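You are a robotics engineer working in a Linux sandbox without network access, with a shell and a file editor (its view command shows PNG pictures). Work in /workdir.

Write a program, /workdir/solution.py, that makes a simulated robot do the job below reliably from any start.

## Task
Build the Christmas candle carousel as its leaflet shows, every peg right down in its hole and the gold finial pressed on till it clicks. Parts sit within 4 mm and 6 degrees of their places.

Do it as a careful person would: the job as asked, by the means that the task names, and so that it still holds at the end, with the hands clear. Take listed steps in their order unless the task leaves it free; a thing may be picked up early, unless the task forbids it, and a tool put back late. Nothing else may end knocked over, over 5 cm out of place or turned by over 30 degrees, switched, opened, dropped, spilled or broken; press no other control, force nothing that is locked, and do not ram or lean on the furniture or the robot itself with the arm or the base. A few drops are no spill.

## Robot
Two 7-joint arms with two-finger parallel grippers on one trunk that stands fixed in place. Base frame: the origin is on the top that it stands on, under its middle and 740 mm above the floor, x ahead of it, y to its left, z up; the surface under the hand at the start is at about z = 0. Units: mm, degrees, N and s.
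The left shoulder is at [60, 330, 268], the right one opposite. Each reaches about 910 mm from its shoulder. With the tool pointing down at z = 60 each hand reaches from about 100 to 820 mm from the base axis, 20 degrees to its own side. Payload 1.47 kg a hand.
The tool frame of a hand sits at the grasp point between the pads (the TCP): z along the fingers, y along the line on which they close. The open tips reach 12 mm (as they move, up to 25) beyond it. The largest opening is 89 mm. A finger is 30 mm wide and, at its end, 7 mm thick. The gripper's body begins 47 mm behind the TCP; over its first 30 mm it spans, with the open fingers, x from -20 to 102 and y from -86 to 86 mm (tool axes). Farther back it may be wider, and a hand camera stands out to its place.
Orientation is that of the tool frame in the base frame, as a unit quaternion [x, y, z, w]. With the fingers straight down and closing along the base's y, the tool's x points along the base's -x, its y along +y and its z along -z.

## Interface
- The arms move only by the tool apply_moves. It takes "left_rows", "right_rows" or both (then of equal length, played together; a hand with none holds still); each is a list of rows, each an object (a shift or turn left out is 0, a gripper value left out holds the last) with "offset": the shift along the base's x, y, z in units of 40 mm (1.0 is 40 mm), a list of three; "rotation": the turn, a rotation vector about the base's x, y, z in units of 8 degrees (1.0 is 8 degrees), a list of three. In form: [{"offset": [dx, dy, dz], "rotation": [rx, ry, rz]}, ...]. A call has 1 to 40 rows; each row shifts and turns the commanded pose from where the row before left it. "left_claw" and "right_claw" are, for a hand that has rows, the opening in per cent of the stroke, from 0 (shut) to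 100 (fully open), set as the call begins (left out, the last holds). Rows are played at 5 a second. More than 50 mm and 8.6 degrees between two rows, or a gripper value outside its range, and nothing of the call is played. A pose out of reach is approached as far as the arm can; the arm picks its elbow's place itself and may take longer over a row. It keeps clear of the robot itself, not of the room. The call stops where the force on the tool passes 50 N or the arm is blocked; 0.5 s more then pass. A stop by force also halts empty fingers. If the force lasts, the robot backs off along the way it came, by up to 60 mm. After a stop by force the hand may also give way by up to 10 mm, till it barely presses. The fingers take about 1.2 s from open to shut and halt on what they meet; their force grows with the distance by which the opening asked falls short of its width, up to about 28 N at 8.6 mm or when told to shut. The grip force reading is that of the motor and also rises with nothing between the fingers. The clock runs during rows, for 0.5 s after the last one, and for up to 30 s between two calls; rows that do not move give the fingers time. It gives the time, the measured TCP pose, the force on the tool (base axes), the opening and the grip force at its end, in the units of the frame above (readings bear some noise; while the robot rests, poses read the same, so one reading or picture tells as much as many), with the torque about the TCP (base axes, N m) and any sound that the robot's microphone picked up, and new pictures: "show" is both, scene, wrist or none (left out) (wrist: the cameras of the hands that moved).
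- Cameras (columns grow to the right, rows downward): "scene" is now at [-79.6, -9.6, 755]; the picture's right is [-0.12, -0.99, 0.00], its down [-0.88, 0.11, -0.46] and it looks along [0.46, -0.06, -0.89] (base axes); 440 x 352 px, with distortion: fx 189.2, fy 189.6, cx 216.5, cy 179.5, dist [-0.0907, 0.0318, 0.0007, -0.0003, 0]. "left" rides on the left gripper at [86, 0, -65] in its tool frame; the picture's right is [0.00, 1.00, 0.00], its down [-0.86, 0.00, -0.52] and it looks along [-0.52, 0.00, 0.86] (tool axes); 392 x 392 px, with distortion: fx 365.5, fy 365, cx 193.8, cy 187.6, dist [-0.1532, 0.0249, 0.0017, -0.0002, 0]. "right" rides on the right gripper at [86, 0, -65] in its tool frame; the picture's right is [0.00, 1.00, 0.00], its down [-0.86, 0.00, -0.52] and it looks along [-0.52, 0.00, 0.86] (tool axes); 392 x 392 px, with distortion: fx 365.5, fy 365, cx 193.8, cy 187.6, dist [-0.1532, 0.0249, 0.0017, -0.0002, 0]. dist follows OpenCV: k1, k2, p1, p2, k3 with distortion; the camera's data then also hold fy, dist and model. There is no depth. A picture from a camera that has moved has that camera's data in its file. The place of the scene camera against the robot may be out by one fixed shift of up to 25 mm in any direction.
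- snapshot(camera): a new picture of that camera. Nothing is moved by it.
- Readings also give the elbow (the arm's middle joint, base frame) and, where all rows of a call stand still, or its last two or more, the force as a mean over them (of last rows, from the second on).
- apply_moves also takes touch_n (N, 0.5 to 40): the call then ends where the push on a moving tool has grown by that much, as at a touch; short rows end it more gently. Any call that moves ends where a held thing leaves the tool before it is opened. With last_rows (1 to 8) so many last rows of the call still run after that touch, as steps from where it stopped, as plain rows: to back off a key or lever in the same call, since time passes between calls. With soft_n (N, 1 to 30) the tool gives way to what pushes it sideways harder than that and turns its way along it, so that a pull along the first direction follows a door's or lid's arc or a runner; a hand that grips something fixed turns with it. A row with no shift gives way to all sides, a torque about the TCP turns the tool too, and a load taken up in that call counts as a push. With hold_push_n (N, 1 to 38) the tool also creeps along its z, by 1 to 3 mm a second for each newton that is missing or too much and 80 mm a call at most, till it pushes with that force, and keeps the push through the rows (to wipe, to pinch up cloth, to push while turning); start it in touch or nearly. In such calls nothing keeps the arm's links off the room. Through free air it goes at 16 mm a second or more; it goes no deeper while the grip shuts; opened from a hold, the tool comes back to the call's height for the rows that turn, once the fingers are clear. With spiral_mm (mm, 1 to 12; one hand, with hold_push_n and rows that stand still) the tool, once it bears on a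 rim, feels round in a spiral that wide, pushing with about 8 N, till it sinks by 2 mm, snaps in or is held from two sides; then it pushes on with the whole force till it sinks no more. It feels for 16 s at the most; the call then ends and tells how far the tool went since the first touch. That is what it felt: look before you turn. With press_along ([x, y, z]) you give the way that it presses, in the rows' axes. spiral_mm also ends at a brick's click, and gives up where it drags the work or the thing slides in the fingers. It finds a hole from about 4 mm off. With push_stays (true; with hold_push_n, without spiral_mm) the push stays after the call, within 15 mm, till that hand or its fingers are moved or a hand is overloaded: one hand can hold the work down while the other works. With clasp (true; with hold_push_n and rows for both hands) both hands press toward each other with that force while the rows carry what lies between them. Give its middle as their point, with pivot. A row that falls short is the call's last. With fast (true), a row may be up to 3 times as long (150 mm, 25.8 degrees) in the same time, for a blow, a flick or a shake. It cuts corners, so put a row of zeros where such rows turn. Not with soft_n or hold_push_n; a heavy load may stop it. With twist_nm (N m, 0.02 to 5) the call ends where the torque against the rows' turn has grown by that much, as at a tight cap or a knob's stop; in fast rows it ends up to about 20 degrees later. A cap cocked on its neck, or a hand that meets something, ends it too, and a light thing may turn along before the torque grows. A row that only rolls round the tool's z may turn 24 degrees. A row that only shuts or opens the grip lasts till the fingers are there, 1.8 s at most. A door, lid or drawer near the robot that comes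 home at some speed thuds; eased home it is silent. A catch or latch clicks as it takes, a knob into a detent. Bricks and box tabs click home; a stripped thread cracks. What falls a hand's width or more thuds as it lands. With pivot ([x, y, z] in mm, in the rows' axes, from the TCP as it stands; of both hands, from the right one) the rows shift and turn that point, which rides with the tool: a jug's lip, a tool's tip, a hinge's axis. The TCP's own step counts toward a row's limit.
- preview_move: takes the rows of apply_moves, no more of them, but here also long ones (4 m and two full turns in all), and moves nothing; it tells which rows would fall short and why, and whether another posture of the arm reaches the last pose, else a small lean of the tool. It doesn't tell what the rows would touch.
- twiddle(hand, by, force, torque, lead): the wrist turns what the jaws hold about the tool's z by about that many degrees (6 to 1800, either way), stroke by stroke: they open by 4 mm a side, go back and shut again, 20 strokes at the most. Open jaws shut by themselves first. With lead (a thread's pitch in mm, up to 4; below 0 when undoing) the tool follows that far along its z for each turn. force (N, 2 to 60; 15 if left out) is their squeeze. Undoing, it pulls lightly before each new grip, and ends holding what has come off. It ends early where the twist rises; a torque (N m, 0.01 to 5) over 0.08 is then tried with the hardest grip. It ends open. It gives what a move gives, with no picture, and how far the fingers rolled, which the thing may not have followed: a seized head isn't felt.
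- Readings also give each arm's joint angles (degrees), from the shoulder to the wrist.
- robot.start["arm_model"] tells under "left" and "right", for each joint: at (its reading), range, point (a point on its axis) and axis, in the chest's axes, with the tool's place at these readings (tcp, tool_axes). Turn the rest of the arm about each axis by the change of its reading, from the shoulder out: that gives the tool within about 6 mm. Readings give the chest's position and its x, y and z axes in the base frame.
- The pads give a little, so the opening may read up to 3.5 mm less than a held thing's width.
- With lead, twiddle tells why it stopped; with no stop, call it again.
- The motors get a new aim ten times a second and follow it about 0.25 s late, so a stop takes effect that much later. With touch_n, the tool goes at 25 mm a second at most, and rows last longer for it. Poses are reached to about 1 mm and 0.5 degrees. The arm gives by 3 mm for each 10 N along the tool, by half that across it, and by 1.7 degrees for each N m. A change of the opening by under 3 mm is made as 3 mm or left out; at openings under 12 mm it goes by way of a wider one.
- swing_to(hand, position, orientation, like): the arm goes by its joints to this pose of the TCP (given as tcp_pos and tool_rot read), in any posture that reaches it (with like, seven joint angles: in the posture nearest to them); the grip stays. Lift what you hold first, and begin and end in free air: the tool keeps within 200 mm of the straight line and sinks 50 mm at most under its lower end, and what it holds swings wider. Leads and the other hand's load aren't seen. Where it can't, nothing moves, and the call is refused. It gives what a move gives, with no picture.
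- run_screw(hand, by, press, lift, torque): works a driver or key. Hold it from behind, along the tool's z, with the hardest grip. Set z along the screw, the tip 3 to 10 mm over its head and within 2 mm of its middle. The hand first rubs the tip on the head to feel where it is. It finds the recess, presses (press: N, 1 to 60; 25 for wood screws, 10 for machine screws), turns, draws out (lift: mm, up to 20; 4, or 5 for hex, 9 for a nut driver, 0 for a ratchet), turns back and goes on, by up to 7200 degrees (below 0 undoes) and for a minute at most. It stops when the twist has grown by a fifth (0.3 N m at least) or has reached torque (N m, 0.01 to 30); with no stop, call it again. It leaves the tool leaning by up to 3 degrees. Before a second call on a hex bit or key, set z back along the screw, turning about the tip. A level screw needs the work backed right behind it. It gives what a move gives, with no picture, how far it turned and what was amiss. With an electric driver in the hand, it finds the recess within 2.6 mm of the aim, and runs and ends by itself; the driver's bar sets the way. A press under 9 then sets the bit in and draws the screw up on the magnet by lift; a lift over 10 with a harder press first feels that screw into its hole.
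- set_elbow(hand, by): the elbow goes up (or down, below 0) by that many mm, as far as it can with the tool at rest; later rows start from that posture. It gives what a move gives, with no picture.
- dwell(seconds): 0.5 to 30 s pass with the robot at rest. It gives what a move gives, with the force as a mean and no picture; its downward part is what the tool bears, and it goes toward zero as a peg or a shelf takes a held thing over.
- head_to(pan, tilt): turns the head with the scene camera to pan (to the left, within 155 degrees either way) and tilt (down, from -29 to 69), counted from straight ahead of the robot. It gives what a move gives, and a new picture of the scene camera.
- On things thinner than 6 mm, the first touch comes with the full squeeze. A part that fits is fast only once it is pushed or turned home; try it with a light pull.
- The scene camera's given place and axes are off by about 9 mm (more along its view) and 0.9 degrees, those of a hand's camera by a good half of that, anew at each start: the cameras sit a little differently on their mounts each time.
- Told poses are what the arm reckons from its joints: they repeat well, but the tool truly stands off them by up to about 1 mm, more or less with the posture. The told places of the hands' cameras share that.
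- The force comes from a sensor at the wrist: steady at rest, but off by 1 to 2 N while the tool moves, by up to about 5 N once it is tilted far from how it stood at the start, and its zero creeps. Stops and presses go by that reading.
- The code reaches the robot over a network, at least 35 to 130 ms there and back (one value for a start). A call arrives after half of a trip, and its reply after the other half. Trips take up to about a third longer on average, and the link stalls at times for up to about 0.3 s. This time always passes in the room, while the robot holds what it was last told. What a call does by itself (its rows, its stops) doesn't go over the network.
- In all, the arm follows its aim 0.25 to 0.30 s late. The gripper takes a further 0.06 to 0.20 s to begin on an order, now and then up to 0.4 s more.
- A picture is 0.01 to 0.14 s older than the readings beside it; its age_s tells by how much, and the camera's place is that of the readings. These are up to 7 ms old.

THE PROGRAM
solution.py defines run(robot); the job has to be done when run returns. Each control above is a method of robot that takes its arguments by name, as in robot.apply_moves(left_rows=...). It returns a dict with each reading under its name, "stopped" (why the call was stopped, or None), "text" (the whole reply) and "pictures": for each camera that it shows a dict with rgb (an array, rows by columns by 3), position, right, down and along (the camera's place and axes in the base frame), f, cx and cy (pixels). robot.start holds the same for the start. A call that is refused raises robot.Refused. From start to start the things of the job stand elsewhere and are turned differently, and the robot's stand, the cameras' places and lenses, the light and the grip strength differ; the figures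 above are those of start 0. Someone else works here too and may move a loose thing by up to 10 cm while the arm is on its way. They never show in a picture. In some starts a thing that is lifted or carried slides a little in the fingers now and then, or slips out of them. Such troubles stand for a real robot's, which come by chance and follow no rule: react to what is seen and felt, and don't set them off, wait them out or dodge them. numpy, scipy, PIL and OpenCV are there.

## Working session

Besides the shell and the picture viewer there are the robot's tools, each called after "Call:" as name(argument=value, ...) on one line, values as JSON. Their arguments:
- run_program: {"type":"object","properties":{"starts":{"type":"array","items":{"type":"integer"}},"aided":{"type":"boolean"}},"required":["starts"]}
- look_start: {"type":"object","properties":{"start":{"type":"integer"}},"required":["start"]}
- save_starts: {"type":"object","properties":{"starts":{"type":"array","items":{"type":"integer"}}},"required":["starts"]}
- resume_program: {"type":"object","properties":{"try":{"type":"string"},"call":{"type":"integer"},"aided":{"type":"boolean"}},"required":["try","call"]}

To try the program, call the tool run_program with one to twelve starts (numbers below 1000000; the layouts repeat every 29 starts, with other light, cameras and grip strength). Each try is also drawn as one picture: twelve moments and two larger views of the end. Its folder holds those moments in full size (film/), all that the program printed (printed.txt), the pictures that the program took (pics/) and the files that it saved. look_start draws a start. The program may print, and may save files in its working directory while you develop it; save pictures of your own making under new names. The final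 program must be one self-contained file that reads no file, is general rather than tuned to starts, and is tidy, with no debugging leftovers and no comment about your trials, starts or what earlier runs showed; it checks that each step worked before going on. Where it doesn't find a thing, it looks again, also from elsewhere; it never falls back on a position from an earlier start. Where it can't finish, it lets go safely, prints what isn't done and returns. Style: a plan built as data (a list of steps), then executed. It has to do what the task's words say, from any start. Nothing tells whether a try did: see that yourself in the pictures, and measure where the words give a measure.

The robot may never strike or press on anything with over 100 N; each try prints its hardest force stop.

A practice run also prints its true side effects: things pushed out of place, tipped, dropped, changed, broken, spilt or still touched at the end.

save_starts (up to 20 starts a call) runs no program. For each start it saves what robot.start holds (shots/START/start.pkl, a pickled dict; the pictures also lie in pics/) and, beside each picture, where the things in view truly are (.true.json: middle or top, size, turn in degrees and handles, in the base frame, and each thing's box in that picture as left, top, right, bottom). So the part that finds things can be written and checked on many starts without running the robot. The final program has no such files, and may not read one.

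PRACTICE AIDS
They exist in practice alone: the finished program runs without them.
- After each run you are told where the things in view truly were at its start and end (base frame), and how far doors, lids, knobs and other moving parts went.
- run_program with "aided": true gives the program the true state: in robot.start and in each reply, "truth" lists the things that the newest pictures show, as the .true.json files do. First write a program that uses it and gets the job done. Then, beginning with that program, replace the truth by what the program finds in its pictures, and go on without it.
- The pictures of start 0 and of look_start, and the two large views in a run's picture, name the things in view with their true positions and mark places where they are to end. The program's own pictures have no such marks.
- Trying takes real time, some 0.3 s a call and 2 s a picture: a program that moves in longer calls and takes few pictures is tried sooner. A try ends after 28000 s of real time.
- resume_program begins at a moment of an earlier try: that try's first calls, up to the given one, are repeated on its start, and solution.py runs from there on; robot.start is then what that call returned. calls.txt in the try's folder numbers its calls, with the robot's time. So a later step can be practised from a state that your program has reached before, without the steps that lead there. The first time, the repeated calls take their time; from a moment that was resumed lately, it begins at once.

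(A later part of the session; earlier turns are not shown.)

Call:
run_program(starts=[116,117,118,119,120,121,122,123,124,125])

```text
start 116: the program ran to its end; ended at 1564 s after 1532 calls; force stops 0; side effects: none; picture: runs/026_start116/film.png
truly, at the start (base frame, mm): carousel base middle [311.0, -123.0, 21.0], turned -91.0 degrees; round turntable middle [183.0, 81.0, 17.0], turned -72.0 degrees; toadstool middle [146.0, -92.0, 25.0], turned -112.0 degrees; fir tree middle [177.0, -278.0, 32.0], turned -31.0 degrees; fir tree middle [577.0, -220.0, 32.0], turned 21.0 degrees; turned pillar middle [252.0, -271.0, 79.0], turned -89.0 degrees; turned pillar middle [322.0, -269.0, 79.0], turned -89.0 degrees; turned pillar middle [392.0, -267.0, 79.0], turned -89.0 degrees; candle middle [383.0, -320.0, 46.0], turned -89.0 degrees; candle middle [433.0, -318.0, 46.0], turned -89.0 degrees; candle middle [483.0, -317.0, 46.0], turned -89.0 degrees; three-cornered crown middle [519.0, -474.0, 13.0], turned 149.0 degrees; long spindle middle [462.0, -266.0, 95.0], turned -89.0 degrees; fan hub middle [255.0, 213.0, 12.0], turned 169.0 degrees; fan vane middle [314.0, 371.0, 8.0], turned -107.0 degrees; fan vane middle [419.0, 239.0, 28.0], turned 0.0 degrees
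truly, at the end (base frame, mm): carousel base middle [311.0, -123.0, 21.0], turned -91.0 degrees; round turntable middle [311.0, -123.0, 47.0], turned -91.0 degrees; fir tree middle [274.0, -122.0, 64.0], turned 28.0 degrees; turned pillar middle [273.0, -55.0, 84.0], turned -92.0 degrees; turned pillar middle [271.0, -190.0, 84.0], turned -91.0 degrees; candle middle [355.0, -49.0, 51.0], turned -60.0 degrees; candle middle [225.0, -122.0, 51.0], turned 14.0 degrees; three-cornered crown middle [301.0, -140.0, 154.0], turned 149.0 degrees; fan hub middle [312.0, -122.0, 202.0], turned 150.0 degrees; fan vane middle [253.0, -156.0, 215.0], turned -150.0 degrees; fan vane middle [312.0, -53.0, 214.0], turned 90.0 degrees; fan vane middle [371.0, -156.0, 214.0], turned -30.0 degrees; fan vane middle [253.0, -88.0, 214.0], turned 150.0 degrees; fan vane middle [371.0, -87.0, 213.0], turned 30.0 degrees; fan vane middle [312.0, -190.0, 215.0], turned -90.0 degrees; finial middle [312.0, -121.0, 236.0], turned 76.0 degrees
the fingers didn't shut on the turntable
the carousel is built

start 117: the program ran to its end; ended at 1534 s after 1573 calls; force stops 0; side effects: none; picture: runs/026_start117/film.png
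truly, at the start (base frame, mm): carousel base middle [312.0, 173.0, 21.0], turned -93.0 degrees; round turntable middle [265.0, 355.0, 17.0], turned -88.0 degrees; toadstool middle [132.0, 80.0, 25.0], turned -38.0 degrees; fir tree middle [552.0, 123.0, 32.0], turned 144.0 degrees; fir tree middle [554.0, -1.0, 12.0], turned 112.0 degrees; turned pillar middle [236.0, 1.0, 79.0], turned -98.0 degrees; turned pillar middle [306.0, -8.0, 79.0], turned -98.0 degrees; turned pillar middle [375.0, -17.0, 79.0], turned -98.0 degrees; candle middle [358.0, -67.0, 46.0], turned -98.0 degrees; candle middle [408.0, -74.0, 46.0], turned -98.0 degrees; candle middle [457.0, -81.0, 46.0], turned -98.0 degrees; three-cornered crown middle [325.0, -253.0, 13.0], turned 59.0 degrees; long spindle middle [444.0, -27.0, 95.0], turned -98.0 degrees; fan hub middle [161.0, 594.0, 12.0], turned 51.0 degrees; fan vane middle [437.0, 689.0, 8.0], turned 155.0 degrees; fan vane middle [272.0, 504.0, 8.0], turned -91.0 degrees
truly, at the end (base frame, mm): carousel base middle [312.0, 172.0, 21.0], turned -93.0 degrees; round turntable middle [312.0, 172.0, 47.0], turned -94.0 degrees; toadstool middle [333.0, 203.0, 57.0], turned -43.0 degrees; fir tree middle [329.0, 139.0, 64.0], turned 139.0 degrees; fir tree middle [276.0, 175.0, 64.0], turned 56.0 degrees; turned pillar middle [390.0, 169.0, 84.0], turned -94.0 degrees; turned pillar middle [270.0, 107.0, 84.0], turned -93.0 degrees; turned pillar middle [276.0, 242.0, 84.0], turned -92.0 degrees; candle middle [226.0, 177.0, 51.0], turned -93.0 degrees; candle middle [352.0, 96.0, 51.0], turned -78.0 degrees; three-cornered crown middle [303.0, 190.0, 154.0], turned 28.0 degrees; long spindle middle [313.0, 173.0, 135.0], turned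 -94.0 degrees; fan hub middle [314.0, 173.0, 202.0], turned 27.0 degrees; fan vane middle [317.0, 241.0, 214.0], turned 87.0 degrees; fan vane middle [253.0, 142.0, 215.0], turned -153.0 degrees; fan vane middle [311.0, 105.0, 214.0], turned -93.0 degrees
the carousel is built

start 118: the program ran to its end; ended at 1396 s after 1501 calls; force stops 0; side effects: none; picture: runs/026_start118/film.png
truly, at the start (base frame, mm): carousel base middle [313.0, 123.0, 21.0], turned -83.0 degrees; round turntable middle [211.0, 322.0, 17.0], turned -74.0 degrees; toadstool middle [106.0, 227.0, 25.0], turned -88.0 degrees; fir tree middle [442.0, -168.0, 32.0], turned 80.0 degrees; fir tree middle [132.0, 32.0, 32.0], turned 139.0 degrees; turned pillar middle [124.0, -83.0, 79.0], turned -86.0 degrees; turned pillar middle [194.0, -78.0, 79.0], turned -86.0 degrees; turned pillar middle [263.0, -74.0, 79.0], turned -86.0 degrees; candle middle [257.0, -126.0, 46.0], turned -86.0 degrees; candle middle [307.0, -123.0, 46.0], turned -86.0 degrees; candle middle [357.0, -120.0, 46.0], turned -86.0 degrees; three-cornered crown middle [235.0, -281.0, 13.0], turned 94.0 degrees; long spindle middle [333.0, -69.0, 95.0], turned -86.0 degrees; fan vane middle [342.0, 637.0, 8.0], turned -30.0 degrees; fan vane middle [375.0, 492.0, 28.0], turned 6.0 degrees; fan vane middle [386.0, 385.0, 28.0], turned 6.0 degrees
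truly, at the end (base frame, mm): carousel base middle [313.0, 123.0, 21.0], turned -83.0 degrees; round turntable middle [313.0, 123.0, 47.0], turned -84.0 degrees; toadstool middle [328.0, 157.0, 57.0], turned -112.0 degrees; fir tree middle [335.0, 93.0, 64.0], turned 84.0 degrees; fir tree middle [276.0, 118.0, 64.0], turned 142.0 degrees; turned pillar middle [266.0, 186.0, 84.0], turned -83.0 degrees; turned pillar middle [282.0, 51.0, 84.0], turned -84.0 degrees; candle middle [365.0, 54.0, 51.0], turned -83.0 degrees; candle middle [228.0, 113.0, 51.0], turned -83.0 degrees; candle middle [347.0, 203.0, 51.0], turned -127.0 degrees; three-cornered crown middle [302.0, 139.0, 154.0], turned 37.0 degrees; long spindle middle [314.0, 124.0, 135.0], turned -86.0 degrees; fan hub middle [314.0, 125.0, 202.0], turned 97.0 degrees; fan vane middle [252.0, 152.0, 215.0], turned 157.0 degrees; fan vane middle [377.0, 98.0, 214.0], turned -23.0 degrees; fan vane middle [323.0, 57.0, 215.0], turned -83.0 degrees
the finial wasn't where it had been
the carousel is built

start 119: the program ran to its end; ended at 1451 s after 1487 calls; force stops 0; side effects: none; picture: runs/026_start119/film.png
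truly, at the start (base frame, mm): carousel base middle [316.0, -43.0, 21.0], turned -89.0 degrees; round turntable middle [269.0, 200.0, 17.0], turned -87.0 degrees; toadstool middle [486.0, -128.0, 25.0], turned 99.0 degrees; fir tree middle [183.0, -198.0, 32.0], turned -12.0 degrees; fir tree middle [492.0, -324.0, 32.0], turned -48.0 degrees; turned pillar middle [265.0, -209.0, 79.0], turned -88.0 degrees; turned pillar middle [335.0, -206.0, 79.0], turned -88.0 degrees; turned pillar middle [405.0, -203.0, 79.0], turned -88.0 degrees; candle middle [397.0, -256.0, 46.0], turned -88.0 degrees; candle middle [447.0, -254.0, 46.0], turned -88.0 degrees; candle middle [497.0, -252.0, 46.0], turned -88.0 degrees; three-cornered crown middle [357.0, -406.0, 13.0], turned -78.0 degrees; long spindle middle [475.0, -200.0, 95.0], turned -88.0 degrees; fan hub middle [252.0, 319.0, 12.0], turned 75.0 degrees; fan vane middle [208.0, 448.0, 8.0], turned -59.0 degrees; fan vane middle [457.0, 454.0, 8.0], turned 70.0 degrees
truly, at the end (base frame, mm): carousel base middle [316.0, -43.0, 21.0], turned -89.0 degrees; round turntable middle [316.0, -42.0, 47.0], turned -87.0 degrees; fir tree middle [279.0, -44.0, 64.0], turned -11.0 degrees; turned pillar middle [275.0, 24.0, 84.0], turned -88.0 degrees; turned pillar middle [278.0, -111.0, 84.0], turned -87.0 degrees; candle middle [230.0, -45.0, 51.0], turned -44.0 degrees; candle middle [357.0, 33.0, 51.0], turned -118.0 degrees; three-cornered crown middle [336.0, -42.0, 154.0], turned -89.0 degrees; fan hub middle [318.0, -42.0, 202.0], turned 91.0 degrees; fan vane middle [377.0, -74.0, 214.0], turned -29.0 degrees; fan vane middle [258.0, -9.0, 215.0], turned 151.0 degrees; fan vane middle [319.0, -110.0, 214.0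], turned -89.0 degrees; fan vane middle [260.0, -77.0, 215.0], turned -149.0 degrees; fan vane middle [316.0, 26.0, 214.0], turned 91.0 degrees; fan vane middle [376.0, -6.0, 214.0], turned 31.0 degrees; finial middle [318.0, -42.0, 236.0], turned -166.0 degrees
the carousel is built

start 120: the program ran to its end; ended at 2763 s after 2166 calls; force stops 0; side effects: none; picture: runs/026_start120/film.png
truly, at the start (base frame, mm): carousel base middle [335.0, 187.0, 21.0], turned -94.0 degrees; round turntable middle [266.0, 384.0, 17.0], turned -83.0 degrees; toadstool middle [167.0, -45.0, 25.0], turned -18.0 degrees; fir tree middle [184.0, 143.0, 32.0], turned 96.0 degrees; fir tree middle [157.0, 28.0, 32.0], turned -161.0 degrees; turned pillar middle [257.0, -29.0, 79.0], turned -80.0 degrees; turned pillar middle [326.0, -17.0, 79.0], turned -80.0 degrees; turned pillar middle [394.0, -4.0, 79.0], turned -80.0 degrees; candle middle [394.0, -57.0, 46.0], turned -80.0 degrees; candle middle [443.0, -49.0, 46.0], turned -80.0 degrees; candle middle [492.0, -40.0, 46.0], turned -80.0 degrees; three-cornered crown middle [370.0, -250.0, 13.0], turned -140.0 degrees; long spindle middle [463.0, 8.0, 95.0], turned -80.0 degrees; fan hub middle [293.0, 492.0, 12.0], turned 175.0 degrees; fan vane middle [255.0, 587.0, 8.0], turned 134.0 degrees; fan vane middle [506.0, 667.0, 8.0], turned -32.0 degrees
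truly, at the end (base frame, mm): carousel base middle [335.0, 187.0, 21.0], turned -94.0 degrees; round turntable middle [335.0, 186.0, 47.0], turned -94.0 degrees; fir tree middle [298.0, 189.0, 64.0], turned -161.0 degrees; turned pillar middle [291.0, 122.0, 84.0], turned -80.0 degrees; turned pillar middle [301.0, 257.0, 84.0], turned -81.0 degrees; candle middle [250.0, 194.0, 51.0], turned -125.0 degrees; candle middle [372.0, 109.0, 51.0], turned -78.0 degrees; three-cornered crown middle [355.0, 184.0, 154.0], turned -94.0 degrees; fan hub middle [337.0, 186.0, 202.0], turned 148.0 degrees; fan vane middle [398.0, 218.0, 212.0], turned 28.0 degrees; fan vane middle [395.0, 150.0, 212.0], turned -32.0 degrees; fan vane middle [408.0, 511.0, 28.0], turned 0.0 degrees; fan vane middle [409.0, 458.0, 28.0], turned 1.0 degrees; fan vane middle [335.0, 118.0, 214.0], turned -92.0 degrees; fan vane middle [340.0, 254.0, 214.0], turned 88.0 degrees; finial middle [338.0, 186.0, 236.0], turned -139.0 degrees
the crown slipped out of the right hand
the vane wasn't where it had been
the vane wasn't where it had been
the vane wasn't where it had been
the vane has shifted
the fingers didn't get round the vane
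the fingers didn't get round the vane
the fingers didn't get round the vane
the fingers didn't get round the vane
the fingers didn't get round the vane
the fingers didn't get round the vane
the fingers didn't get round the vane
the fingers didn't get round the vane
the fingers didn't get round the vane
the fingers didn't get round the vane
the fingers didn't get round the vane
the fingers didn't get round the vane
the fingers didn't get round the vane
the fingers didn't get round the vane
the fingers didn't get round the vane
the fingers didn't get round the vane
not done: setting 6 x vane on the hub, lining up the hub, the last check

start 121: the program ran to its end; ended at 1463 s after 1521 calls; force stops 0; side effects: none; picture: runs/026_start121/film.png
truly, at the start (base frame, mm): carousel base middle [344.0, 195.0, 21.0], turned -89.0 degrees; round turntable middle [270.0, 397.0, 17.0], turned -80.0 degrees; toadstool middle [185.0, -31.0, 25.0], turned -84.0 degrees; fir tree middle [503.0, 134.0, 32.0], turned -153.0 degrees; fir tree middle [293.0, -88.0, 12.0], turned 1.0 degrees; turned pillar middle [252.0, 24.0, 79.0], turned -87.0 degrees; turned pillar middle [322.0, 27.0, 79.0], turned -87.0 degrees; turned pillar middle [392.0, 31.0, 79.0], turned -87.0 degrees; candle middle [384.0, -22.0, 46.0], turned -87.0 degrees; candle middle [434.0, -19.0, 46.0], turned -87.0 degrees; candle middle [484.0, -17.0, 46.0], turned -87.0 degrees; three-cornered crown middle [313.0, -233.0, 13.0], turned 126.0 degrees; long spindle middle [461.0, 34.0, 95.0], turned -87.0 degrees; fan hub middle [150.0, 249.0, 12.0], turned 148.0 degrees; fan vane middle [472.0, 666.0, 8.0], turned -8.0 degrees; fan vane middle [417.0, 551.0, 28.0], turned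 0.0 degrees
truly, at the end (base frame, mm): carousel base middle [344.0, 195.0, 21.0], turned -89.0 degrees; round turntable middle [344.0, 195.0, 47.0], turned -88.0 degrees; toadstool middle [306.0, 194.0, 57.0], turned -73.0 degrees; fir tree middle [363.0, 164.0, 64.0], turned 179.0 degrees; fir tree middle [361.0, 228.0, 64.0], turned -29.0 degrees; turned pillar middle [421.0, 196.0, 84.0], turned -91.0 degrees; turned pillar middle [305.0, 127.0, 84.0], turned -90.0 degrees; turned pillar middle [304.0, 262.0, 84.0], turned -89.0 degrees; candle middle [258.0, 194.0, 51.0], turned -89.0 degrees; candle middle [387.0, 121.0, 51.0], turned -74.0 degrees; three-cornered crown middle [334.0, 212.0, 154.0], turned 31.0 degrees; long spindle middle [344.0, 195.0, 135.0], turned -90.0 degrees; fan hub middle [344.0, 195.0, 202.0], turned 150.0 degrees; fan vane middle [345.0, 127.0, 214.0], turned -90.0 degrees; fan vane middle [404.0, 162.0, 214.0], turned -30.0 degrees; fan vane middle [344.0, 263.0, 214.0], turned 90.0 degrees
the carousel is built

start 122: the program ran to its end; ended at 1611 s after 1640 calls; force stops 0; side effects: none; picture: runs/026_start122/film.png
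truly, at the start (base frame, mm): carousel base middle [316.0, -138.0, 21.0], turned -87.0 degrees; round turntable middle [275.0, 50.0, 17.0], turned -86.0 degrees; toadstool middle [154.0, -39.0, 25.0], turned 107.0 degrees; fir tree middle [157.0, -282.0, 32.0], turned -25.0 degrees; fir tree middle [560.0, -257.0, 32.0], turned -114.0 degrees; turned pillar middle [247.0, -288.0, 79.0], turned -90.0 degrees; turned pillar middle [317.0, -288.0, 79.0], turned -90.0 degrees; turned pillar middle [387.0, -289.0, 79.0], turned -90.0 degrees; candle middle [377.0, -341.0, 46.0], turned -90.0 degrees; candle middle [427.0, -341.0, 46.0], turned -90.0 degrees; candle middle [477.0, -341.0, 46.0], turned -90.0 degrees; three-cornered crown middle [356.0, -526.0, 13.0], turned 58.0 degrees; long spindle middle [457.0, -289.0, 95.0], turned -90.0 degrees; fan hub middle [267.0, 222.0, 12.0], turned 55.0 degrees; fan vane middle [384.0, 372.0, 13.0], turned -66.0 degrees; fan vane middle [417.0, 251.0, 28.0], turned 0.0 degrees
truly, at the end (base frame, mm): carousel base middle [316.0, -138.0, 21.0], turned -87.0 degrees; round turntable middle [317.0, -139.0, 47.0], turned -88.0 degrees; fir tree middle [279.0, -140.0, 64.0], turned 21.0 degrees; turned pillar middle [273.0, -73.0, 84.0], turned -87.0 degrees; turned pillar middle [281.0, -208.0, 84.0], turned -87.0 degrees; candle middle [355.0, -61.0, 51.0], turned -72.0 degrees; candle middle [230.0, -143.0, 51.0], turned -12.0 degrees; three-cornered crown middle [306.0, -122.0, 154.0], turned 33.0 degrees; fan hub middle [317.0, -137.0, 202.0], turned 33.0 degrees; fan vane middle [260.0, -174.0, 215.0], turned -147.0 degrees; fan vane middle [314.0, -69.0, 214.0], turned 93.0 degrees; fan vane middle [375.0, -100.0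, 214.0], turned 33.0 degrees; fan vane middle [321.0, -205.0, 215.0], turned -87.0 degrees; fan vane middle [257.0, -106.0, 215.0], turned 153.0 degrees; fan vane middle [378.0, -168.0, 214.0], turned -27.0 degrees; finial middle [318.0, -137.0, 236.0], turned -146.0 degrees
the finial slipped out of the left hand
the carousel is built

start 123: the program ran to its end; ended at 1681 s after 1613 calls; force stops 0; side effects: none; picture: runs/026_start123/film.png
truly, at the start (base frame, mm): carousel base middle [274.0, -172.0, 21.0], turned 84.0 degrees; round turntable middle [29.0, -118.0, 17.0], turned 92.0 degrees; fir tree middle [435.0, -182.0, 32.0], turned -149.0 degrees; fir tree middle [385.0, -419.0, 32.0], turned 179.0 degrees; turned pillar middle [206.0, -335.0, 79.0], turned -87.0 degrees; turned pillar middle [276.0, -332.0, 79.0], turned -87.0 degrees; turned pillar middle [346.0, -328.0, 79.0], turned -87.0 degrees; candle middle [389.0, -378.0, 46.0], turned -87.0 degrees; candle middle [438.0, -375.0, 46.0], turned -87.0 degrees; long spindle middle [416.0, -325.0, 95.0], turned -87.0 degrees; fan hub middle [198.0, 279.0, 12.0], turned 123.0 degrees; fan vane middle [372.0, 291.0, 13.0], turned -19.0 degrees; fan vane middle [366.0, 198.0, 28.0], turned 1.0 degrees; fan vane middle [367.0, 144.0, 28.0], turned 1.0 degrees; fan vane middle [91.0, 126.0, 8.0], turned -29.0 degrees; fan vane middle [368.0, 36.0, 28.0], turned 1.0 degrees
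truly, at the end (base frame, mm): carousel base middle [274.0, -172.0, 21.0], turned 84.0 degrees; round turntable middle [274.0, -172.0, 47.0], turned 84.0 degrees; turned pillar middle [305.0, -244.0, 84.0], turned -80.0 degrees; turned pillar middle [321.0, -110.0, 84.0], turned -80.0 degrees; turned pillar middle [196.0, -164.0, 84.0], turned -81.0 degrees; candle middle [239.0, -93.0, 51.0], turned 84.0 degrees; candle middle [223.0, -242.0, 51.0], turned 39.0 degrees; three-cornered crown middle [282.0, -189.0, 154.0], turned -156.0 degrees; fan hub middle [274.0, -172.0, 202.0], turned 144.0 degrees; fan vane middle [211.0, -200.0, 214.0], turned -156.0 degrees; fan vane middle [281.0, -105.0, 214.0], turned 84.0 degrees; fan vane middle [336.0, -145.0, 215.0], turned 24.0 degrees; fan vane middle [329.0, -213.0, 215.0], turned -36.0 degrees; fan vane middle [219.0, -132.0, 214.0], turned 144.0 degrees; fan vane middle [266.0, -240.0, 214.0], turned -96.0 degrees; finial middle [274.0, -172.0, 236.0], turned 174.0 degrees
the left arm found no free way
the left arm fell short by 32 mm and 0 degrees
the carousel is built

start 124: the program ran to its end; ended at 1430 s after 1501 calls; force stops 0; side effects: none; picture: runs/026_start124/film.png
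truly, at the start (base frame, mm): carousel base middle [326.0, -85.0, 21.0], turned -93.0 degrees; round turntable middle [246.0, 112.0, 17.0], turned 137.0 degrees; toadstool middle [500.0, -140.0, 25.0], turned 81.0 degrees; fir tree middle [485.0, -72.0, 32.0], turned -104.0 degrees; fir tree middle [140.0, -214.0, 32.0], turned 40.0 degrees; turned pillar middle [280.0, -244.0, 79.0], turned -87.0 degrees; turned pillar middle [350.0, -241.0, 79.0], turned -87.0 degrees; turned pillar middle [420.0, -237.0, 79.0], turned -87.0 degrees; candle middle [413.0, -290.0, 46.0], turned -87.0 degrees; candle middle [462.0, -287.0, 46.0], turned -87.0 degrees; candle middle [512.0, -285.0, 46.0], turned -87.0 degrees; three-cornered crown middle [285.0, -488.0, 13.0], turned -122.0 degrees; long spindle middle [490.0, -234.0, 95.0], turned -87.0 degrees; fan hub middle [196.0, 416.0, 12.0], turned 154.0 degrees; fan vane middle [472.0, 412.0, 8.0], turned -98.0 degrees; fan vane middle [80.0, 171.0, 8.0], turned -179.0 degrees
truly, at the end (base frame, mm): carousel base middle [326.0, -85.0, 21.0], turned -93.0 degrees; round turntable middle [326.0, -85.0, 47.0], turned 148.0 degrees; toadstool middle [289.0, -84.0, 57.0], turned 80.0 degrees; fir tree middle [346.0, -54.0, 64.0], turned -109.0 degrees; turned pillar middle [290.0, -16.0, 84.0], turned -94.0 degrees; turned pillar middle [284.0, -151.0, 84.0], turned -91.0 degrees; turned pillar middle [403.0, -88.0, 84.0], turned -93.0 degrees; candle middle [240.0, -81.0, 51.0], turned -63.0 degrees; candle middle [365.0, -161.0, 51.0], turned -47.0 degrees; three-cornered crown middle [346.0, -86.0, 154.0], turned -93.0 degrees; fan hub middle [328.0, -86.0, 202.0], turned -153.0 degrees; fan vane middle [325.0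, -154.0, 214.0], turned -93.0 degrees; fan vane middle [270.0, -50.0, 215.0], turned 147.0 degrees; fan vane middle [388.0, -55.0, 214.0], turned 27.0 degrees; fan vane middle [385.0, -123.0, 213.0], turned -33.0 degrees; fan vane middle [331.0, -18.0, 215.0], turned 87.0 degrees
the carousel is built

start 125: the program ran to its end; ended at 1427 s after 1508 calls; force stops 0; side effects: none; picture: runs/026_start125/film.png
truly, at the start (base frame, mm): carousel base middle [361.0, 158.0, 21.0], turned -91.0 degrees; round turntable middle [247.0, 346.0, 17.0], turned 73.0 degrees; toadstool middle [529.0, -113.0, 25.0], turned -67.0 degrees; fir tree middle [190.0, 160.0, 32.0], turned 90.0 degrees; fir tree middle [553.0, 8.0, 32.0], turned 84.0 degrees; turned pillar middle [212.0, -20.0, 79.0], turned -88.0 degrees; turned pillar middle [282.0, -18.0, 79.0], turned -88.0 degrees; turned pillar middle [352.0, -16.0, 79.0], turned -88.0 degrees; candle middle [344.0, -68.0, 46.0], turned -88.0 degrees; candle middle [394.0, -67.0, 46.0], turned -88.0 degrees; candle middle [444.0, -65.0, 46.0], turned -88.0 degrees; three-cornered crown middle [235.0, -232.0, 13.0], turned -100.0 degrees; long spindle middle [422.0, -14.0, 95.0], turned -88.0 degrees; fan hub middle [285.0, 582.0, 12.0], turned 157.0 degrees; fan vane middle [403.0, 694.0, 8.0], turned 13.0 degrees; fan vane middle [426.0, 574.0, 28.0], turned -178.0 degrees
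truly, at the end (base frame, mm): carousel base middle [361.0, 158.0, 21.0], turned -91.0 degrees; round turntable middle [361.0, 158.0, 47.0], turned 27.0 degrees; toadstool middle [381.0, 189.0, 57.0], turned -62.0 degrees; fir tree middle [324.0, 159.0, 64.0], turned 95.0 degrees; fir tree middle [378.0, 125.0, 64.0], turned 87.0 degrees; turned pillar middle [439.0, 157.0, 84.0], turned -91.0 degrees; turned pillar middle [321.0, 91.0, 84.0], turned -91.0 degrees; turned pillar middle [323.0, 226.0, 84.0], turned -92.0 degrees; candle middle [275.0, 159.0, 51.0], turned -92.0 degrees; candle middle [403.0, 83.0, 51.0], turned -46.0 degrees; three-cornered crown middle [382.0, 157.0, 154.0], turned -91.0 degrees; long spindle middle [362.0, 158.0, 135.0], turned -88.0 degrees; fan hub middle [362.0, 158.0, 202.0], turned 151.0 degrees; fan vane middle [361.0, 227.0, 214.0], turned 91.0 degrees; fan vane middle [302.0, 192.0, 214.0], turned 151.0 degrees; fan vane middle [303.0, 124.0, 215.0], turned -149.0 degrees
the carousel is built
```

View /workdir/runs/026_start120/film.png

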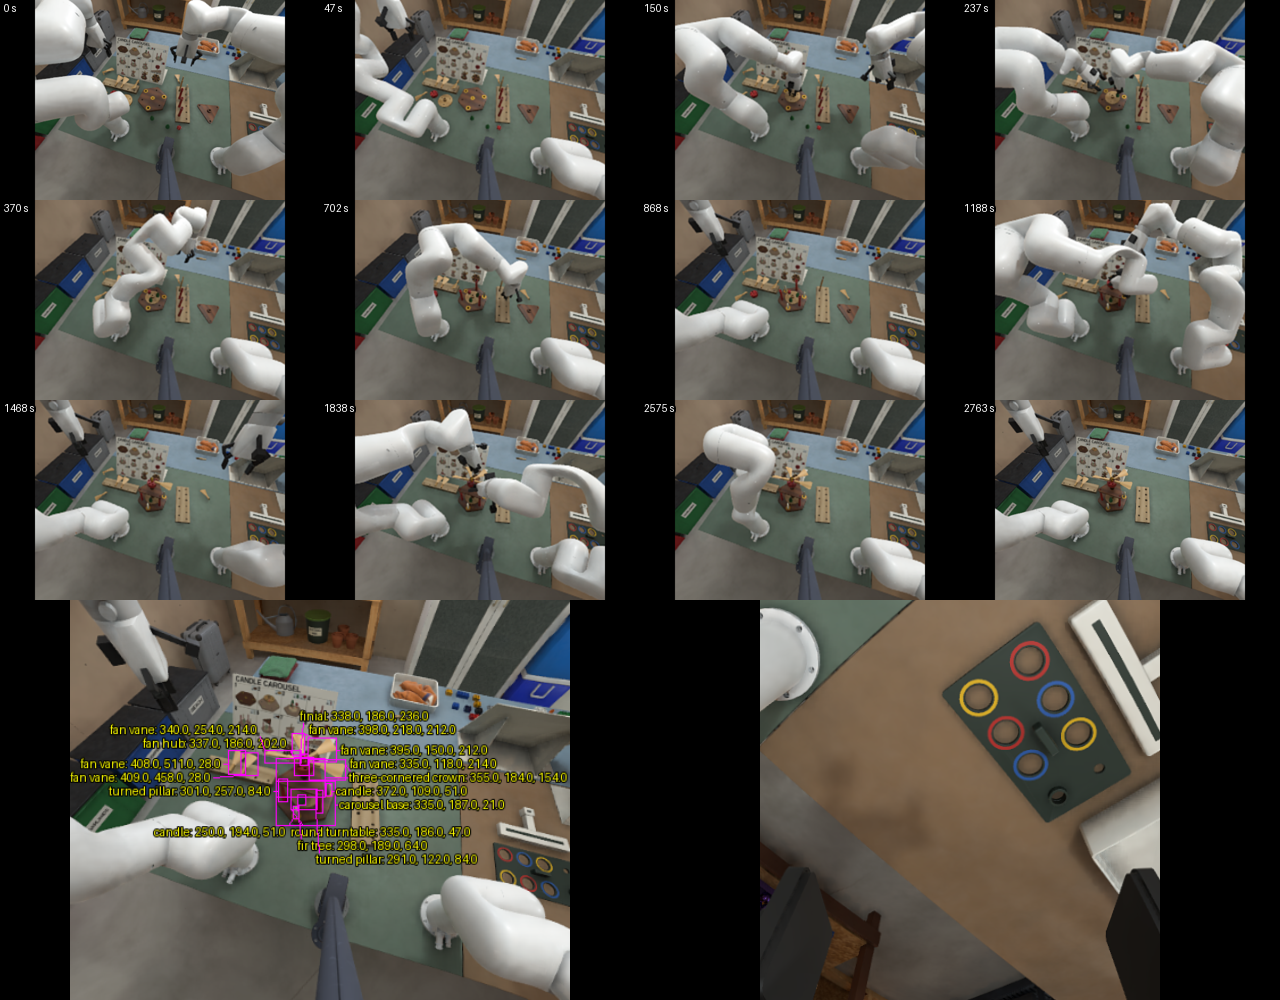

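```bash
cd /workdir; grep -nE "SEATED|WRONG|TROUBLE|REFUSED|SOUND|CRASH|PREVIEW|AUDIT|FALLEN|INJECT|MISSING" runs/026_start120/log.txt | cut -c1-200; cat dev/lg.sh; cat dev/trace.py
```

```text
144:[73 173s] SEATED turntable [0.4, -0.1, 0.0, -0.0, -0.1, -0.0] 0.89 yaw 0.4
198:[104 234s] SEATED fir tree [0.1, -0.3, 0.2, -0.0, -0.1, -0.0] 0.9 parent yaw 2.4
249:[132 286s] SEATED fir tree [0.1, -0.0, 0.3, -0.0, -0.3, -0.0] 0.9 parent yaw 1.1
306:[165 347s] SEATED toadstool [0.1, -0.2, 0.2, -0.0, 0.1, -0.0] 0.83 parent yaw 0.8
412:[228 492s] SEATED pillar [-0.4, -0.7, -0.7, -0.1, 0.1, 0.0] 0.84
464:[256 546s] SEATED pillar [0.3, -0.1, 0.6, -0.2, 0.0, -0.0] 0.86
519:[287 609s] SEATED pillar [0.2, 0.1, -0.6, 0.1, -0.0, 0.0] 0.85
576:[320 677s] SEATED candle [-0.2, -0.2, 0.1, -0.2, 0.0, -0.0] 0.89
633:[353 742s] SEATED candle [-0.1, -0.2, -0.1, -0.2, 0.1, 0.0] 0.9
691:[387 810s] SEATED candle [0.3, 0.3, 0.3, 0.3, -0.1, 0.0] 0.91
708:[398 834s] TROUBLE Trouble('the crown slipped out of the right hand') at ['advance', 'add_part', 'fit_in', 'take', 'glide', '<genexpr>', 'play', 'call']
784:[436 925s] SEATED crown [0.2, -0.4, -0.4, -0.1, -0.0, -0.1] 0.87 yaw -0.1
838:[466 996s] SEATED spindle [-0.3, 0.1, -0.3, -0.2, -0.1, 0.0] 0.81
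891:[492 1056s] SEATED hub [-0.3, 0.2, -0.1, 0.2, 0.0, -0.0] 0.83 yaw 0.1
920:[511 1106s] REFUSED swing_to it found no way there; nothing moved
925:[516 1112s] REFUSED swing_to it found no way there; nothing moved
1003:[560 1202s] SEATED finial [0.1, 0.3, 0.9, 0.7, 0.1, 0.0] 0.72 parent yaw -0.0
1024:[577 1228s] SOUND {'heard': 'snap'} press_home/press_on/press
1052:[592 1268s] TROUBLE Trouble("the vane wasn't where it had been") at ['advance', 'add_part', 'make_sure_of']
1134:[633 1386s] SEATED vane [0.1, 0.2, 0.1, 0.4, 0.2, -0.1] 0.89 yaw 1.1 parent yaw 1.2
1161:[648 1427s]   MISSING vane 1
1189:[665 1468s] TROUBLE Trouble("the vane wasn't where it had been") at ['advance', 'add_part', 'make_sure_of']
1217:[682 1541s] TROUBLE Trouble("the vane wasn't where it had been") at ['advance', 'add_part', 'make_sure_of']
1240:[691 1586s] TROUBLE Trouble('the vane has shifted') at ['advance', 'add_part', 'relay', 'take', 'get_hold', 'last_look']
1314:[728 1666s] SEATED vane [0.2, 0.3, 0.3, 0.9, 0.1, -0.1] 0.71 yaw 0.8 parent yaw 0.8
1375:[762 1735s] SEATED vane [0.4, 0.0, 0.6, 1.3, 0.7, -0.5] 0.84 yaw 1.3 parent yaw 1.7
1444:[800 1812s] SEATED vane [0.4, 0.0, 0.2, -0.4, 0.1, 0.0] 0.71 yaw 2.0 parent yaw 2.1
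1466:[810 1858s] TROUBLE Trouble("the fingers didn't get round the vane") at ['advance', 'add_part', 'fit_in', 'take', 'get_hold', 'shut_on']
1497:[823 1913s] TROUBLE Trouble("the fingers didn't get round the vane") at ['advance', 'add_part', 'fit_in', 'take', 'get_hold', 'shut_on']
1528:[836 1969s] TROUBLE Trouble("the fingers didn't get round the vane") at ['advance', 'add_part', 'fit_in', 'take', 'get_hold', 'shut_on']
1562:[852 2032s] TROUBLE Trouble("the fingers didn't get round the vane") at ['advance', 'add_part', 'fit_in', 'take', 'get_hold', 'shut_on']
1596:[868 2096s] TROUBLE Trouble("the fingers didn't get round the vane") at ['advance', 'add_part', 'fit_in', 'take', 'get_hold', 'shut_on']
1628:[882 2153s] TROUBLE Trouble("the fingers didn't get round the vane") at ['advance', 'add_part', 'fit_in', 'take', 'get_hold', 'shut_on']
1661:[897 2213s] TROUBLE Trouble("the fingers didn't get round the vane") at ['advance', 'add_part', 'fit_in', 'take', 'get_hold', 'shut_on']
1691:[909 2268s] TROUBLE Trouble("the fingers didn't get round the vane") at ['advance', 'add_part', 'fit_in', 'take', 'get_hold', 'shut_on']
1723:[923 2330s] TROUBLE Trouble("the fingers didn't get round the vane") at ['advance', 'add_part', 'fit_in', 'take', 'get_hold', 'shut_on']
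1756:[938 2392s] TROUBLE Trouble("the fingers didn't get round the vane") at ['advance', 'add_part', 'fit_in', 'take', 'get_hold', 'shut_on']
1790:[954 2452s] TROUBLE Trouble("the fingers didn't get round the vane") at ['advance', 'add_part', 'fit_in', 'take', 'get_hold', 'shut_on']
1823:[969 2514s] TROUBLE Trouble("the fingers didn't get round the vane") at ['advance', 'add_part', 'fit_in', 'take', 'get_hold', 'shut_on']
1858:[986 2576s] TROUBLE Trouble("the fingers didn't get round the vane") at ['advance', 'add_part', 'fit_in', 'take', 'get_hold', 'shut_on']
1890:[1000 2636s] TROUBLE Trouble("the fingers didn't get round the vane") at ['advance', 'add_part', 'fit_in', 'take', 'get_hold', 'shut_on']
1921:[1013 2694s] TROUBLE Trouble("the fingers didn't get round the vane") at ['advance', 'add_part', 'fit_in', 'take', 'get_hold', 'shut_on']
1954:[1028 2756s] TROUBLE Trouble("the fingers didn't get round the vane") at ['advance', 'add_part', 'fit_in', 'take', 'get_hold', 'shut_on']
#!/bin/bash
# lg.sh RUN c0 c1 [exclude-regex]
awk -F'[][ ]' -v a=$2 -v b=$3 '$2>=a && $2<=b' /workdir/runs/$1/log.txt | grep -v "  look [0-9]" | grep -Ev "${4:-zzzz}" | sed -E "s/ +/ /g; s/\[ /[/g; s/ [0-9]+s\]/]/; s/\{'touch_n': ([0-9.]+)\}/t\1/; s/ \((left|right) hand\): the force on the tool cha.*//; s/insert\///" | cut -c1-${W:-130}


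# ================= dev trace (not part of the final program)
import warnings; warnings.filterwarnings('ignore','Gimbal')
import pickle as _pk, time as _time, traceback as _tb, sys as _sys
np.set_printoptions(precision=1,suppress=True,linewidth=200)
_S=dict(calls=0,looks=0,t=0.0,b=None,t0=_time.time())
_log=open('log.txt','w'); _rec=open('looks.pkl','wb'); _st=open('states.pkl','wb')
def L(*a):
    print(f"[{_S['calls']} {_S['t']:.0f}s]",*a,file=_log); _log.flush()
def _d(T): return np.r_[T[:3,3],Rotation.from_matrix(T[:3,:3]).as_euler('ZYX',degrees=True)].round(1)
def _six(T): return np.r_[T[:3,3],rotvec(T)].round(1)
def _things():
    T=_S['b'].bench.things
    return [(t.shape.name,t.pose.copy(),T.index(t.home) if t.home in T else None,t.merit) for t in T]
def _state():
    b=_S['b']; T=b.bench.things
    return dict(call=_S['calls'],things=_things(),read={k:v for k,v in b.crew.arms[0].readings.items() if k not in('pictures','truth','text')},
        arms=[dict(mount=a.mount.copy(),tint=a.tint,held=T.index(a.held) if a.held in T else None,grip=a.grip) for a in b.crew.arms])
def _wrap(cls,name,before=None,after=None):
    if not hasattr(cls,name): return
    f=getattr(cls,name)
    def g(self,*a,**k):
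        c=before(self,*a,**k) if before else None
        r=f(self,*a,**k)
        if after: after(self,r,c,*a,**k)
        return r
    setattr(cls,name,g)
def _where():
    f=_sys._getframe(); out=[]
    while f:
        n=f.f_code.co_name
        if n not in('g','call','play','h','run','_run','build','proceed','advance','add_part','fit_in','<lambda>','<genexpr>') and not n.startswith('_'): out.append(n)
        if n=='run': break
        f=f.f_back
    return '/'.join(out[::-1])
class _Robot:
    def __init__(s,r): s.r=r; s.start=r.start; s.Refused=r.Refused; s.keys=set(r.start)
    def __getattr__(s,n):
        def h(**k):
            if n=='preview_move':
                r=s.r.preview_move(**k)
                if 'every row' not in r['text']: L('PREVIEW',r['text'][:150],_where())
                return r
            _S['calls']+=1
            try: r=getattr(s.r,n)(**k)
            except s.Refused as e: L('REFUSED',n,e); raise
            _S['t']=r.get('time',0); hand=k.get('hand') or ('left' if 'left_rows' in k else 'right')
            extra={x:r[x] for x in r if x not in s.keys and not any(y in x for y in('mean force','joints allow','truth','stopped in'))}
            o={x:k[x] for x in k if x not in('left_rows','right_rows','position','orientation','like','hand')}
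            L('   .',_where(),hand[0],np.array(r[hand+'_tcp_pos']),'F',np.array(r[hand+'_force']),'w',r[hand+'_gripper_width'],o or '',('STOP '+r['stopped'][11:90]) if r['stopped'] else '')
            if extra: L('SOUND',str(extra)[:150],_where())
            if r.get('truth'): _S['truth']=r['truth']
            return r
        return h
def _look(a,v,c):
    _S['looks']+=1; v.n=_S['looks']; p=dict(a.readings['pictures'][a.hand]); p['rgb']=cv2.imencode('.png',np.asarray(p['rgb'],np.uint8))[1]
    _pk.dump(dict(_state(),n=v.n,hand=a.hand,pic=p,where=_where(),truth=_S.pop('truth',None)),_rec); _rec.flush()
    L('  look',v.n,a.hand,_where())
_wrap(Arm,'look',after=_look)
_wrap(Builder,'__init__',after=lambda b,r,c,*a:_S.update(b=b))
def _adv(b,step):
    L('=== advance',step,'real',round(_time.time()-_S['t0']),'cpu',round(_time.process_time()),'mem',__import__('resource').getrusage(0).ru_maxrss>>10); _pk.dump(_state(),_st); _st.flush()
_wrap(Builder,'advance',_adv)
def _ch(b,t,t0,thing,goals,above,kind):
    L('choose',thing.shape.name,_d(thing.pose),kind.__name__[:4]+('-relay' if 'relay' in _where() else '-direct'),round(_time.process_time()-t0,1),'s ->',
      t and (t.arm.hand,'cost',round(float(t.cost),1),'grasp',_d(t.grasp.frame).tolist(),'take',_d(thing.pose@t.grasp.frame@DOWN)[3:].tolist(),'leave',_d(t.goal@t.grasp.frame@DOWN).tolist(),'goal',_d(t.goal)[3:].tolist(),t.take_clearance,t.leave_clearance,t.short))
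_wrap(Builder,'choose',lambda *a:_time.process_time(),_ch)
def _rf(b,r,p0,thing,views,*a,**k): L('    refit',thing.shape.name,[getattr(v,'n',0) for v in views],r and round(float(thing.merit),2),'d',np.r_[(thing.pose-p0)[:3,3],rotvec(thing.pose@inv(p0))],'->',_d(thing.pose))
_wrap(Bench,'refit',lambda b,t,*a,**k:t.pose,_rf)
def _me(s,r,g0,views): arm=s.arm; L('  measure',arm.held.shape.name,[v.n for v in views],r,round(float(arm.held.merit),2),'dgrip',np.r_[(arm.grip-g0)[:3,3],rotvec(arm.grip@inv(g0))])
_wrap(Seating,'measure',lambda s,*a,**k:s.arm.grip,_me)
def _ga(c,r,g0,arm,views): L('  gauge',arm.held.shape.name,[v.n for v in views],r,round(float(arm.held.merit),2),'dgrip',np.r_[(arm.grip-g0)[:3,3],rotvec(arm.grip@inv(g0))])
_wrap(Crew,'gauge',lambda c,arm,v:arm.grip,_ga)
def _se(b,r,old,shape,*a,**k):
    for t in b.things:
        if t not in old: L('  found',t.shape.name,round(float(t.merit),2),_d(t.pose))
    if b.missing(shape): L('  MISSING',shape.name,b.missing(shape))
_wrap(Bench,'search',lambda b,*a,**k:list(b.things),_se)
_wrap(Bench,'forget',lambda b,t:L('  forget',t.shape.name,_d(t.pose)))
_wrap(Crew,'calibrate',after=lambda c,r,_,arm:L('mount',arm.hand,_six(arm.mount)))
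_print=print
def print(t,*a,**k):
    if isinstance(t,Exception): L('TROUBLE',repr(t),'at',[f.name for f in _tb.extract_tb(t.__traceback__) if f.name!='g'][2:]); _print(str(t)[:70])
    else: _print(t,*a,**k)
_wrap(Seating,'__init__',after=lambda s,*a:_S.update(seat=s))
def _gl(a,r,c,*x,**k):
    s=_S.get('seat')
    if s and a.held is s.part and 'insert' in _where() and 'travel' not in _where():
        g,t=s.seat,s.part; L('    at',np.r_[(t.pose-g)[:3,3],rotvec(t.pose@inv(g))],'touch' if r else '',k)
_wrap(Arm,'glide',after=_gl); _wrap(Arm,'settle',after=_gl)
def _off(t):
    b=_S['b'].bench.of(BASE)[0]; y=lambda u:round(float(wrap(bearing((inv(b.pose)@u.pose)[:,0]),60 if u.shape in(HUB,VANE) else 120)),1)
    return t.shape.name,_six(inv(in_its_hole(t))@t.pose).tolist(),round(float(t.merit),2),*(['yaw',y(t)] if t.shape.period else []),*(['parent yaw',y(t.home)] if t.home.shape in(HUB,TURNTABLE) else [])
_wrap(Seating,'looks_right',after=lambda s,r,c:L('SEATED' if r else 'WRONG',*_off(s.part)))
_wrap(Builder,'audit',after=lambda b,r,c:L('AUDIT',r,[round(float(b.bench.twist(t)),1) for t in b.bench.built(*ROTORS)]))
_wrap(Bench,'fallen',after=lambda b,r,c,v:r and L('FALLEN',[t.shape.name for t in r],[x.n for x in v]))
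_wrap(Bench,'twist',after=lambda b,r,c,t:'line_up' in _where() and L('  twist',t.shape.name,round(float(r),1),(t.pose-b.of(BASE)[0].pose)[:2,3]))
_run=run
def run(robot):
    try: _run(_Robot(robot))
    except Exception:
        L('CRASH',_tb.format_exc()); print(_tb.format_exc()[-600:])
    finally:
        if _S['b']: _pk.dump(_state(),_st); _st.flush()
        L('end real',round(_time.time()-_S['t0']),'cpu',round(_time.process_time()))
```

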